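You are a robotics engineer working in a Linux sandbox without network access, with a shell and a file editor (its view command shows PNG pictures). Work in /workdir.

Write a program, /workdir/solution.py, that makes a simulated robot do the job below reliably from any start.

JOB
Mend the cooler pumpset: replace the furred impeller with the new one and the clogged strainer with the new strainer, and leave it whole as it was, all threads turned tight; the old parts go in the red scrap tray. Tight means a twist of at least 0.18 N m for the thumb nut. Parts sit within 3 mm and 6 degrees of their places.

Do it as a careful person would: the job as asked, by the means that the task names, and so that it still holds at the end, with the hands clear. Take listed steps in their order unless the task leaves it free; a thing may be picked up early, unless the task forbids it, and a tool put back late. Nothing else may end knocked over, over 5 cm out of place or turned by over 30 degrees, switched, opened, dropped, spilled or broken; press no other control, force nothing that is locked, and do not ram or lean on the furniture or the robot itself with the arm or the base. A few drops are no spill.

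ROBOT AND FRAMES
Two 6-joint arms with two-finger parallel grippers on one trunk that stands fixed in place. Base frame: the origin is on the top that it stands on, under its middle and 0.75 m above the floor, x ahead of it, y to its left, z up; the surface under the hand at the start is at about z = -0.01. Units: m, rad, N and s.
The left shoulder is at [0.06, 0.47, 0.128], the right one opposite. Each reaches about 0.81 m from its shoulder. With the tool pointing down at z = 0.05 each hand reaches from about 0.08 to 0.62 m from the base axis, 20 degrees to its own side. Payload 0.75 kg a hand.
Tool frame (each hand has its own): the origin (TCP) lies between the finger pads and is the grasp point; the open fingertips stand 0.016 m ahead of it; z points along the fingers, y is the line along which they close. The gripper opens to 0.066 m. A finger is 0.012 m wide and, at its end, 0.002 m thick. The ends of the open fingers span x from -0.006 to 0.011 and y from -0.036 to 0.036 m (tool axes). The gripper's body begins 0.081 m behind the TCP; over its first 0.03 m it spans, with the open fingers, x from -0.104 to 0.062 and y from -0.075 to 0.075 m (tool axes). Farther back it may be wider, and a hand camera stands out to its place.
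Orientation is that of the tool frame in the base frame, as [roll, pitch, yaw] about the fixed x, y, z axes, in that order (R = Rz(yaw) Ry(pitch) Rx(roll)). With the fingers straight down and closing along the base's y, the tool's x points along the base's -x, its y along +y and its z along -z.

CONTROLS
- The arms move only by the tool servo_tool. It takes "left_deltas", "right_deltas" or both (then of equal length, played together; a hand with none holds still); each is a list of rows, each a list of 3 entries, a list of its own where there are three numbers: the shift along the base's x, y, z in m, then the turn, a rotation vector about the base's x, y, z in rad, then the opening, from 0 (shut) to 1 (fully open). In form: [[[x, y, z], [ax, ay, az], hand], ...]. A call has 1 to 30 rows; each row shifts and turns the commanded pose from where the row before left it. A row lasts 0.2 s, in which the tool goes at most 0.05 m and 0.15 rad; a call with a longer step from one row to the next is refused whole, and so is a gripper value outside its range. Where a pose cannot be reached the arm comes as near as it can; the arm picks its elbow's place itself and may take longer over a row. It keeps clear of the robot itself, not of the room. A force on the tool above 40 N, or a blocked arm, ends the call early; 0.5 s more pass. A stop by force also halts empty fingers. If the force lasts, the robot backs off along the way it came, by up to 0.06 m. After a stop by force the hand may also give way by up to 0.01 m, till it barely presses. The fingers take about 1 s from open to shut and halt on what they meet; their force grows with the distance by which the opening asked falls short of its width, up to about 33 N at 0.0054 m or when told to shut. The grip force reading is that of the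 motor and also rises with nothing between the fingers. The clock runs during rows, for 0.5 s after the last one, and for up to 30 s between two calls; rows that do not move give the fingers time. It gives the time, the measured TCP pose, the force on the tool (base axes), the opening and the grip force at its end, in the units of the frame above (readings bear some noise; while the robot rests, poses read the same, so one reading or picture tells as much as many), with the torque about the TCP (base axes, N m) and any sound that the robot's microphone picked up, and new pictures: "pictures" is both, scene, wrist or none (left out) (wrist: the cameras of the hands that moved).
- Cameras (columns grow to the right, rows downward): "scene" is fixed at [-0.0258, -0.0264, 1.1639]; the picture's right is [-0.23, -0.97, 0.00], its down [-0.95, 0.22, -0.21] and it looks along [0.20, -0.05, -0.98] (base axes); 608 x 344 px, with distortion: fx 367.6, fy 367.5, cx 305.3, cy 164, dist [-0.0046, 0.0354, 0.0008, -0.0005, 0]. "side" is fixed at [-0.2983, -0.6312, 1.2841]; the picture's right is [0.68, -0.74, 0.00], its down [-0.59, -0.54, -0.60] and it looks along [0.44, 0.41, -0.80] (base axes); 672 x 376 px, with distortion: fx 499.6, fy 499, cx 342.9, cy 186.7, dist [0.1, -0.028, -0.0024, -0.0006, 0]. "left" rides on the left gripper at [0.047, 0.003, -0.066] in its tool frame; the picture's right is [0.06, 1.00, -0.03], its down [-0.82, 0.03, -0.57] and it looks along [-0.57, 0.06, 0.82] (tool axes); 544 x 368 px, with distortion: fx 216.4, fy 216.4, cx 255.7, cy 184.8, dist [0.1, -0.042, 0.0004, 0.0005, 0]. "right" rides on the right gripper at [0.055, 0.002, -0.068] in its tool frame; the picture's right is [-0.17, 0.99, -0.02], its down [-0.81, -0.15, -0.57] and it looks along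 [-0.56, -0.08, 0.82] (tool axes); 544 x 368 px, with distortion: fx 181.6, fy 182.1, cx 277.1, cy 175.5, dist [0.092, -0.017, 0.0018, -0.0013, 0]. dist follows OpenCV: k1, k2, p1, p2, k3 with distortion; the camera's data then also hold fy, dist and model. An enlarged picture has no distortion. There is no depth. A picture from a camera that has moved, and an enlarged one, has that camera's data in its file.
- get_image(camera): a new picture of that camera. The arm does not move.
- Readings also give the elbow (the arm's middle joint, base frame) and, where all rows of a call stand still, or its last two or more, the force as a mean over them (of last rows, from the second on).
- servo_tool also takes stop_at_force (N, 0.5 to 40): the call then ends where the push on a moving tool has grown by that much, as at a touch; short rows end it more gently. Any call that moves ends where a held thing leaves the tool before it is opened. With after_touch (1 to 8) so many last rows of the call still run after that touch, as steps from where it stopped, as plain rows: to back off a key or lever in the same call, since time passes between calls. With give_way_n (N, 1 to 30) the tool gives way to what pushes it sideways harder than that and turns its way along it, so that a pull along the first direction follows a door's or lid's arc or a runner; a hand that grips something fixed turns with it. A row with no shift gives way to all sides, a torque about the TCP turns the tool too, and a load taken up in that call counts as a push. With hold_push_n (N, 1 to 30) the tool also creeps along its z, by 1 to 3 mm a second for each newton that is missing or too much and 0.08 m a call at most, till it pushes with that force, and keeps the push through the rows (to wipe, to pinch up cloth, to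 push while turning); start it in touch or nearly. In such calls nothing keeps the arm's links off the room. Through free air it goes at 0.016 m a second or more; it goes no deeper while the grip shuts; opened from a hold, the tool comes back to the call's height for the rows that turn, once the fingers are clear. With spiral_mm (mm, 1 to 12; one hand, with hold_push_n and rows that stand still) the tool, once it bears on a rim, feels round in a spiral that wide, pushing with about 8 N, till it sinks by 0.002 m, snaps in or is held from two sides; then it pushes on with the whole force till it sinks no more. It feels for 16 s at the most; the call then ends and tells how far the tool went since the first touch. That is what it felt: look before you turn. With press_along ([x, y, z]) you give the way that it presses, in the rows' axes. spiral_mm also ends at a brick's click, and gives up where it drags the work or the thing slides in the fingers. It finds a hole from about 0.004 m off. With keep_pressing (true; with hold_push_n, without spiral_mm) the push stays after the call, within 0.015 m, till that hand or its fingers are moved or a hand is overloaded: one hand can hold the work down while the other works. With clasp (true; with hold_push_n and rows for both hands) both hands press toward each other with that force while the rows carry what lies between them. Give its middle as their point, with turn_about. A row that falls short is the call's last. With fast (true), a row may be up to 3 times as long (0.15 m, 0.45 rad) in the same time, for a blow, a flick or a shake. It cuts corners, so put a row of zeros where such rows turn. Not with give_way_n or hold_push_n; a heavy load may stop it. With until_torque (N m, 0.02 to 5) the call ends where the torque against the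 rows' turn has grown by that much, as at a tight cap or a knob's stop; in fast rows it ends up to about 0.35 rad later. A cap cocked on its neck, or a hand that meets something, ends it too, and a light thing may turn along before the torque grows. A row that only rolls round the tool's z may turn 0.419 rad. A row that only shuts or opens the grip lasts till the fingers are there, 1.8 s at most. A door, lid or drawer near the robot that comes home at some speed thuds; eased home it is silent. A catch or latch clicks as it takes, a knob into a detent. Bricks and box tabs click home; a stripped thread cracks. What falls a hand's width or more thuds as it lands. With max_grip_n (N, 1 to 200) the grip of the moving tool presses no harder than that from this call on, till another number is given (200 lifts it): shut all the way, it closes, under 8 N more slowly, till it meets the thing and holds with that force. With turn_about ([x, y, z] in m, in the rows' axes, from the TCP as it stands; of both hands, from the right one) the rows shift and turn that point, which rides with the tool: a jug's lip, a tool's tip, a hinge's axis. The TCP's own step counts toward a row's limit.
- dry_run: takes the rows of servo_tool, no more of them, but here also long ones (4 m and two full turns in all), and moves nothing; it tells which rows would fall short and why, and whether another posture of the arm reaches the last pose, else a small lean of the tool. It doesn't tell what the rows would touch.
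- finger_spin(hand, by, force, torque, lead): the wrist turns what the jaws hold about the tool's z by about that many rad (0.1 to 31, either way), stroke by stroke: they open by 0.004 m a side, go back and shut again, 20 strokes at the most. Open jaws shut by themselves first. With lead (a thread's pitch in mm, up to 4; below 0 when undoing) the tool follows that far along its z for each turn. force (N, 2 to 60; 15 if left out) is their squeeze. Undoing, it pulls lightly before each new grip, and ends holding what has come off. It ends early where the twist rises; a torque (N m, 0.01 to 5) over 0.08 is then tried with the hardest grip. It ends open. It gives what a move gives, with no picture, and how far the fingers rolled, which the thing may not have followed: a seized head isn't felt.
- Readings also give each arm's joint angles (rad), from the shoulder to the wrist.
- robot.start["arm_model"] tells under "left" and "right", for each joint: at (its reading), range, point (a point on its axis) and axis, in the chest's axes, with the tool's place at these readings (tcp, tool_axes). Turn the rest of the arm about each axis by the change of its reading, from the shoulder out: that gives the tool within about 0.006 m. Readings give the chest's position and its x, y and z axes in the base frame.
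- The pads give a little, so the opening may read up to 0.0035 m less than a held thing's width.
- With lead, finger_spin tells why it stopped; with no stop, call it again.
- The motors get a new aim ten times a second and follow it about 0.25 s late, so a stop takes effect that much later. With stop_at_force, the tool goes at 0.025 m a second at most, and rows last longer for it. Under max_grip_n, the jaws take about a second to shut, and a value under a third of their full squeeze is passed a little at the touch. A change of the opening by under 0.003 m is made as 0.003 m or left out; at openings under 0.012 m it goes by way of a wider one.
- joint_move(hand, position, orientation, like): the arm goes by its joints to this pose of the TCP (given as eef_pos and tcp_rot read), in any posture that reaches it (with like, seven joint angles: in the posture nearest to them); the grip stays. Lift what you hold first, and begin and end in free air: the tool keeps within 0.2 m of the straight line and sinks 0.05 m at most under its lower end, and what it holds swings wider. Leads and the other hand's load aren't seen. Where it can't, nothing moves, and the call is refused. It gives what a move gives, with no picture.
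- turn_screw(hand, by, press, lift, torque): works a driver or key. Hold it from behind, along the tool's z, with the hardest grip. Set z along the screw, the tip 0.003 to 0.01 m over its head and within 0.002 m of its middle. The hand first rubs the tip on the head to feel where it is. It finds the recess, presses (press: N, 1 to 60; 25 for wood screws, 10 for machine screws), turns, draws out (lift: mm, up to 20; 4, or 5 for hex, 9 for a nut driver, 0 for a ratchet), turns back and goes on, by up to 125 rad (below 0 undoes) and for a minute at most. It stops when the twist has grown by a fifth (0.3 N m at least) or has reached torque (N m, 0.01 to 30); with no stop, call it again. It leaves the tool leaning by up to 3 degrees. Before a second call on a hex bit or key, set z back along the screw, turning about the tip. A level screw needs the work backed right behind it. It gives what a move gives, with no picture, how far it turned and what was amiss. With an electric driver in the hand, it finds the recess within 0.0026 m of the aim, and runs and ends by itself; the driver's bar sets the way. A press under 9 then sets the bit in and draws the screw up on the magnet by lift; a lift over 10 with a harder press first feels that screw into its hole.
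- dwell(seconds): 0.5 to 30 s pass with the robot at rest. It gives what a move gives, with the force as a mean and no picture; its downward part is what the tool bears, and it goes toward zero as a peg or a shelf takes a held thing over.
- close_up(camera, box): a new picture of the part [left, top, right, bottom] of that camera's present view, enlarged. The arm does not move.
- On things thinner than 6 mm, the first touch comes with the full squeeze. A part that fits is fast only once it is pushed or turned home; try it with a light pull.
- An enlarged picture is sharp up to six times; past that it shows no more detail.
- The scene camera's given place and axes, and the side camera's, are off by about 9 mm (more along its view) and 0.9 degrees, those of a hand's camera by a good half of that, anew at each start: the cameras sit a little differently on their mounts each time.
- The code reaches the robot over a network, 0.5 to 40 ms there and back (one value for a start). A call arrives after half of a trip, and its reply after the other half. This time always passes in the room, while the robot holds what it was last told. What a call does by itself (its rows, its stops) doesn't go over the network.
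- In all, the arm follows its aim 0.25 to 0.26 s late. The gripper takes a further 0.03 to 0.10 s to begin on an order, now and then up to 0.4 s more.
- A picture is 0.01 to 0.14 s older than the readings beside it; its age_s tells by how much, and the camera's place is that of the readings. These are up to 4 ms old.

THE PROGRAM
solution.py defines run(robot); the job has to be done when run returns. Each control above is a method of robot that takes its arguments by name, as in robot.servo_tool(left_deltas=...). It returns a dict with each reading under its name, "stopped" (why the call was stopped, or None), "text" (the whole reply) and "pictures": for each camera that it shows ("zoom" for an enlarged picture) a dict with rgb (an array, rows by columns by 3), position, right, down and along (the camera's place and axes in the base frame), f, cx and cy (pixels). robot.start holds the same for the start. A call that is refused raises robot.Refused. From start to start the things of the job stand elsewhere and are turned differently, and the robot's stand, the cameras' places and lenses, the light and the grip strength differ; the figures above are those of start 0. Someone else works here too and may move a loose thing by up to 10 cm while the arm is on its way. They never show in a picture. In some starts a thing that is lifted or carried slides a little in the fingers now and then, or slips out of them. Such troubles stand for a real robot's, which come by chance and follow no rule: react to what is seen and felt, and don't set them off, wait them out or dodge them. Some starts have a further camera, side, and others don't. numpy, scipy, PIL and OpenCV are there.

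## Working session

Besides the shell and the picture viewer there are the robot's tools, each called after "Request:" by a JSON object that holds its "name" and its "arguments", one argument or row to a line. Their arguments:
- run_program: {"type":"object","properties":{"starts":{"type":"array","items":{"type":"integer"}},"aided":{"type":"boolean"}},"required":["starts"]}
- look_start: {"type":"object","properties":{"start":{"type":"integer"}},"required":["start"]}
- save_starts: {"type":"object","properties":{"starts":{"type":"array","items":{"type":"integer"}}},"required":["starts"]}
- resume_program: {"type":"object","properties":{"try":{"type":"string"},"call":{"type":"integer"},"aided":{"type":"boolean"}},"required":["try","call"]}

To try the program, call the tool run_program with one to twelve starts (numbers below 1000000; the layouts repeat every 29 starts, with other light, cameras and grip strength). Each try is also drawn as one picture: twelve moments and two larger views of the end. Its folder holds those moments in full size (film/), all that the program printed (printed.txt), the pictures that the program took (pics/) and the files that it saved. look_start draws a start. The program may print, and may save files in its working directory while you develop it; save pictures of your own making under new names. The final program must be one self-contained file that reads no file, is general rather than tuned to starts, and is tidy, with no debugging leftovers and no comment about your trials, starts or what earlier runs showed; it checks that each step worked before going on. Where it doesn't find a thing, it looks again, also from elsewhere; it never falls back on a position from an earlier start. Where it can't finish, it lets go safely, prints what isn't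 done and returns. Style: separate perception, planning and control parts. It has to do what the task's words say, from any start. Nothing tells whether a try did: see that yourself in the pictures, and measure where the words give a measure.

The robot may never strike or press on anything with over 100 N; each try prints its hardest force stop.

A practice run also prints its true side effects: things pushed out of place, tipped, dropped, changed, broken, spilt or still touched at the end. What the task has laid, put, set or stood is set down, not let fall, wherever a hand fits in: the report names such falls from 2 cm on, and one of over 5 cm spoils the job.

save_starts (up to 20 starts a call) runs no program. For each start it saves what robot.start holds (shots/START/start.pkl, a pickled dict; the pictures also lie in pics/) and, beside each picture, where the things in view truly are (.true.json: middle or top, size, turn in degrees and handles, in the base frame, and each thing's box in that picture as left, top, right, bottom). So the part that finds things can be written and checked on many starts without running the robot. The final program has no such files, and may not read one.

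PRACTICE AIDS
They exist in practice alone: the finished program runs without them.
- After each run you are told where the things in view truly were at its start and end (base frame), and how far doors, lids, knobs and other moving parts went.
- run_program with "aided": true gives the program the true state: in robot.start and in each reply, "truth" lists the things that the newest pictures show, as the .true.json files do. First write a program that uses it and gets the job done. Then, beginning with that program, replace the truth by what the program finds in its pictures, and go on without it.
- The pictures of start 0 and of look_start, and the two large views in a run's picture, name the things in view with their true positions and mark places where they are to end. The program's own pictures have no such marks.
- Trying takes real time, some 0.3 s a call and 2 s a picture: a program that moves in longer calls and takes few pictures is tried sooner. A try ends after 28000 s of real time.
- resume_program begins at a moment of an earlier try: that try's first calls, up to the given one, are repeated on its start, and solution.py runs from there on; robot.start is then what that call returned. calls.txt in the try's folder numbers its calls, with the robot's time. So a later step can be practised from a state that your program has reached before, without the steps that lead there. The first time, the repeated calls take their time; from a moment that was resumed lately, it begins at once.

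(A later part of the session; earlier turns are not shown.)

View /tmp/m.png

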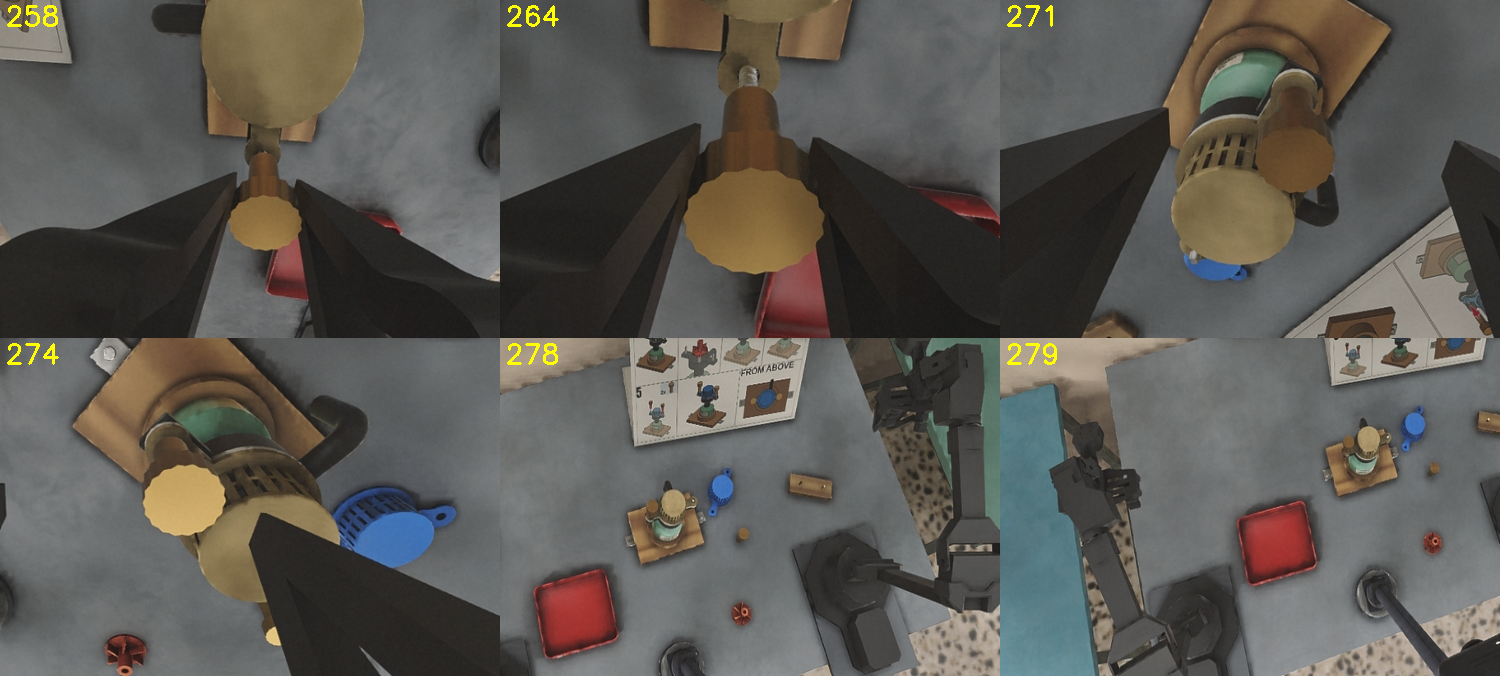

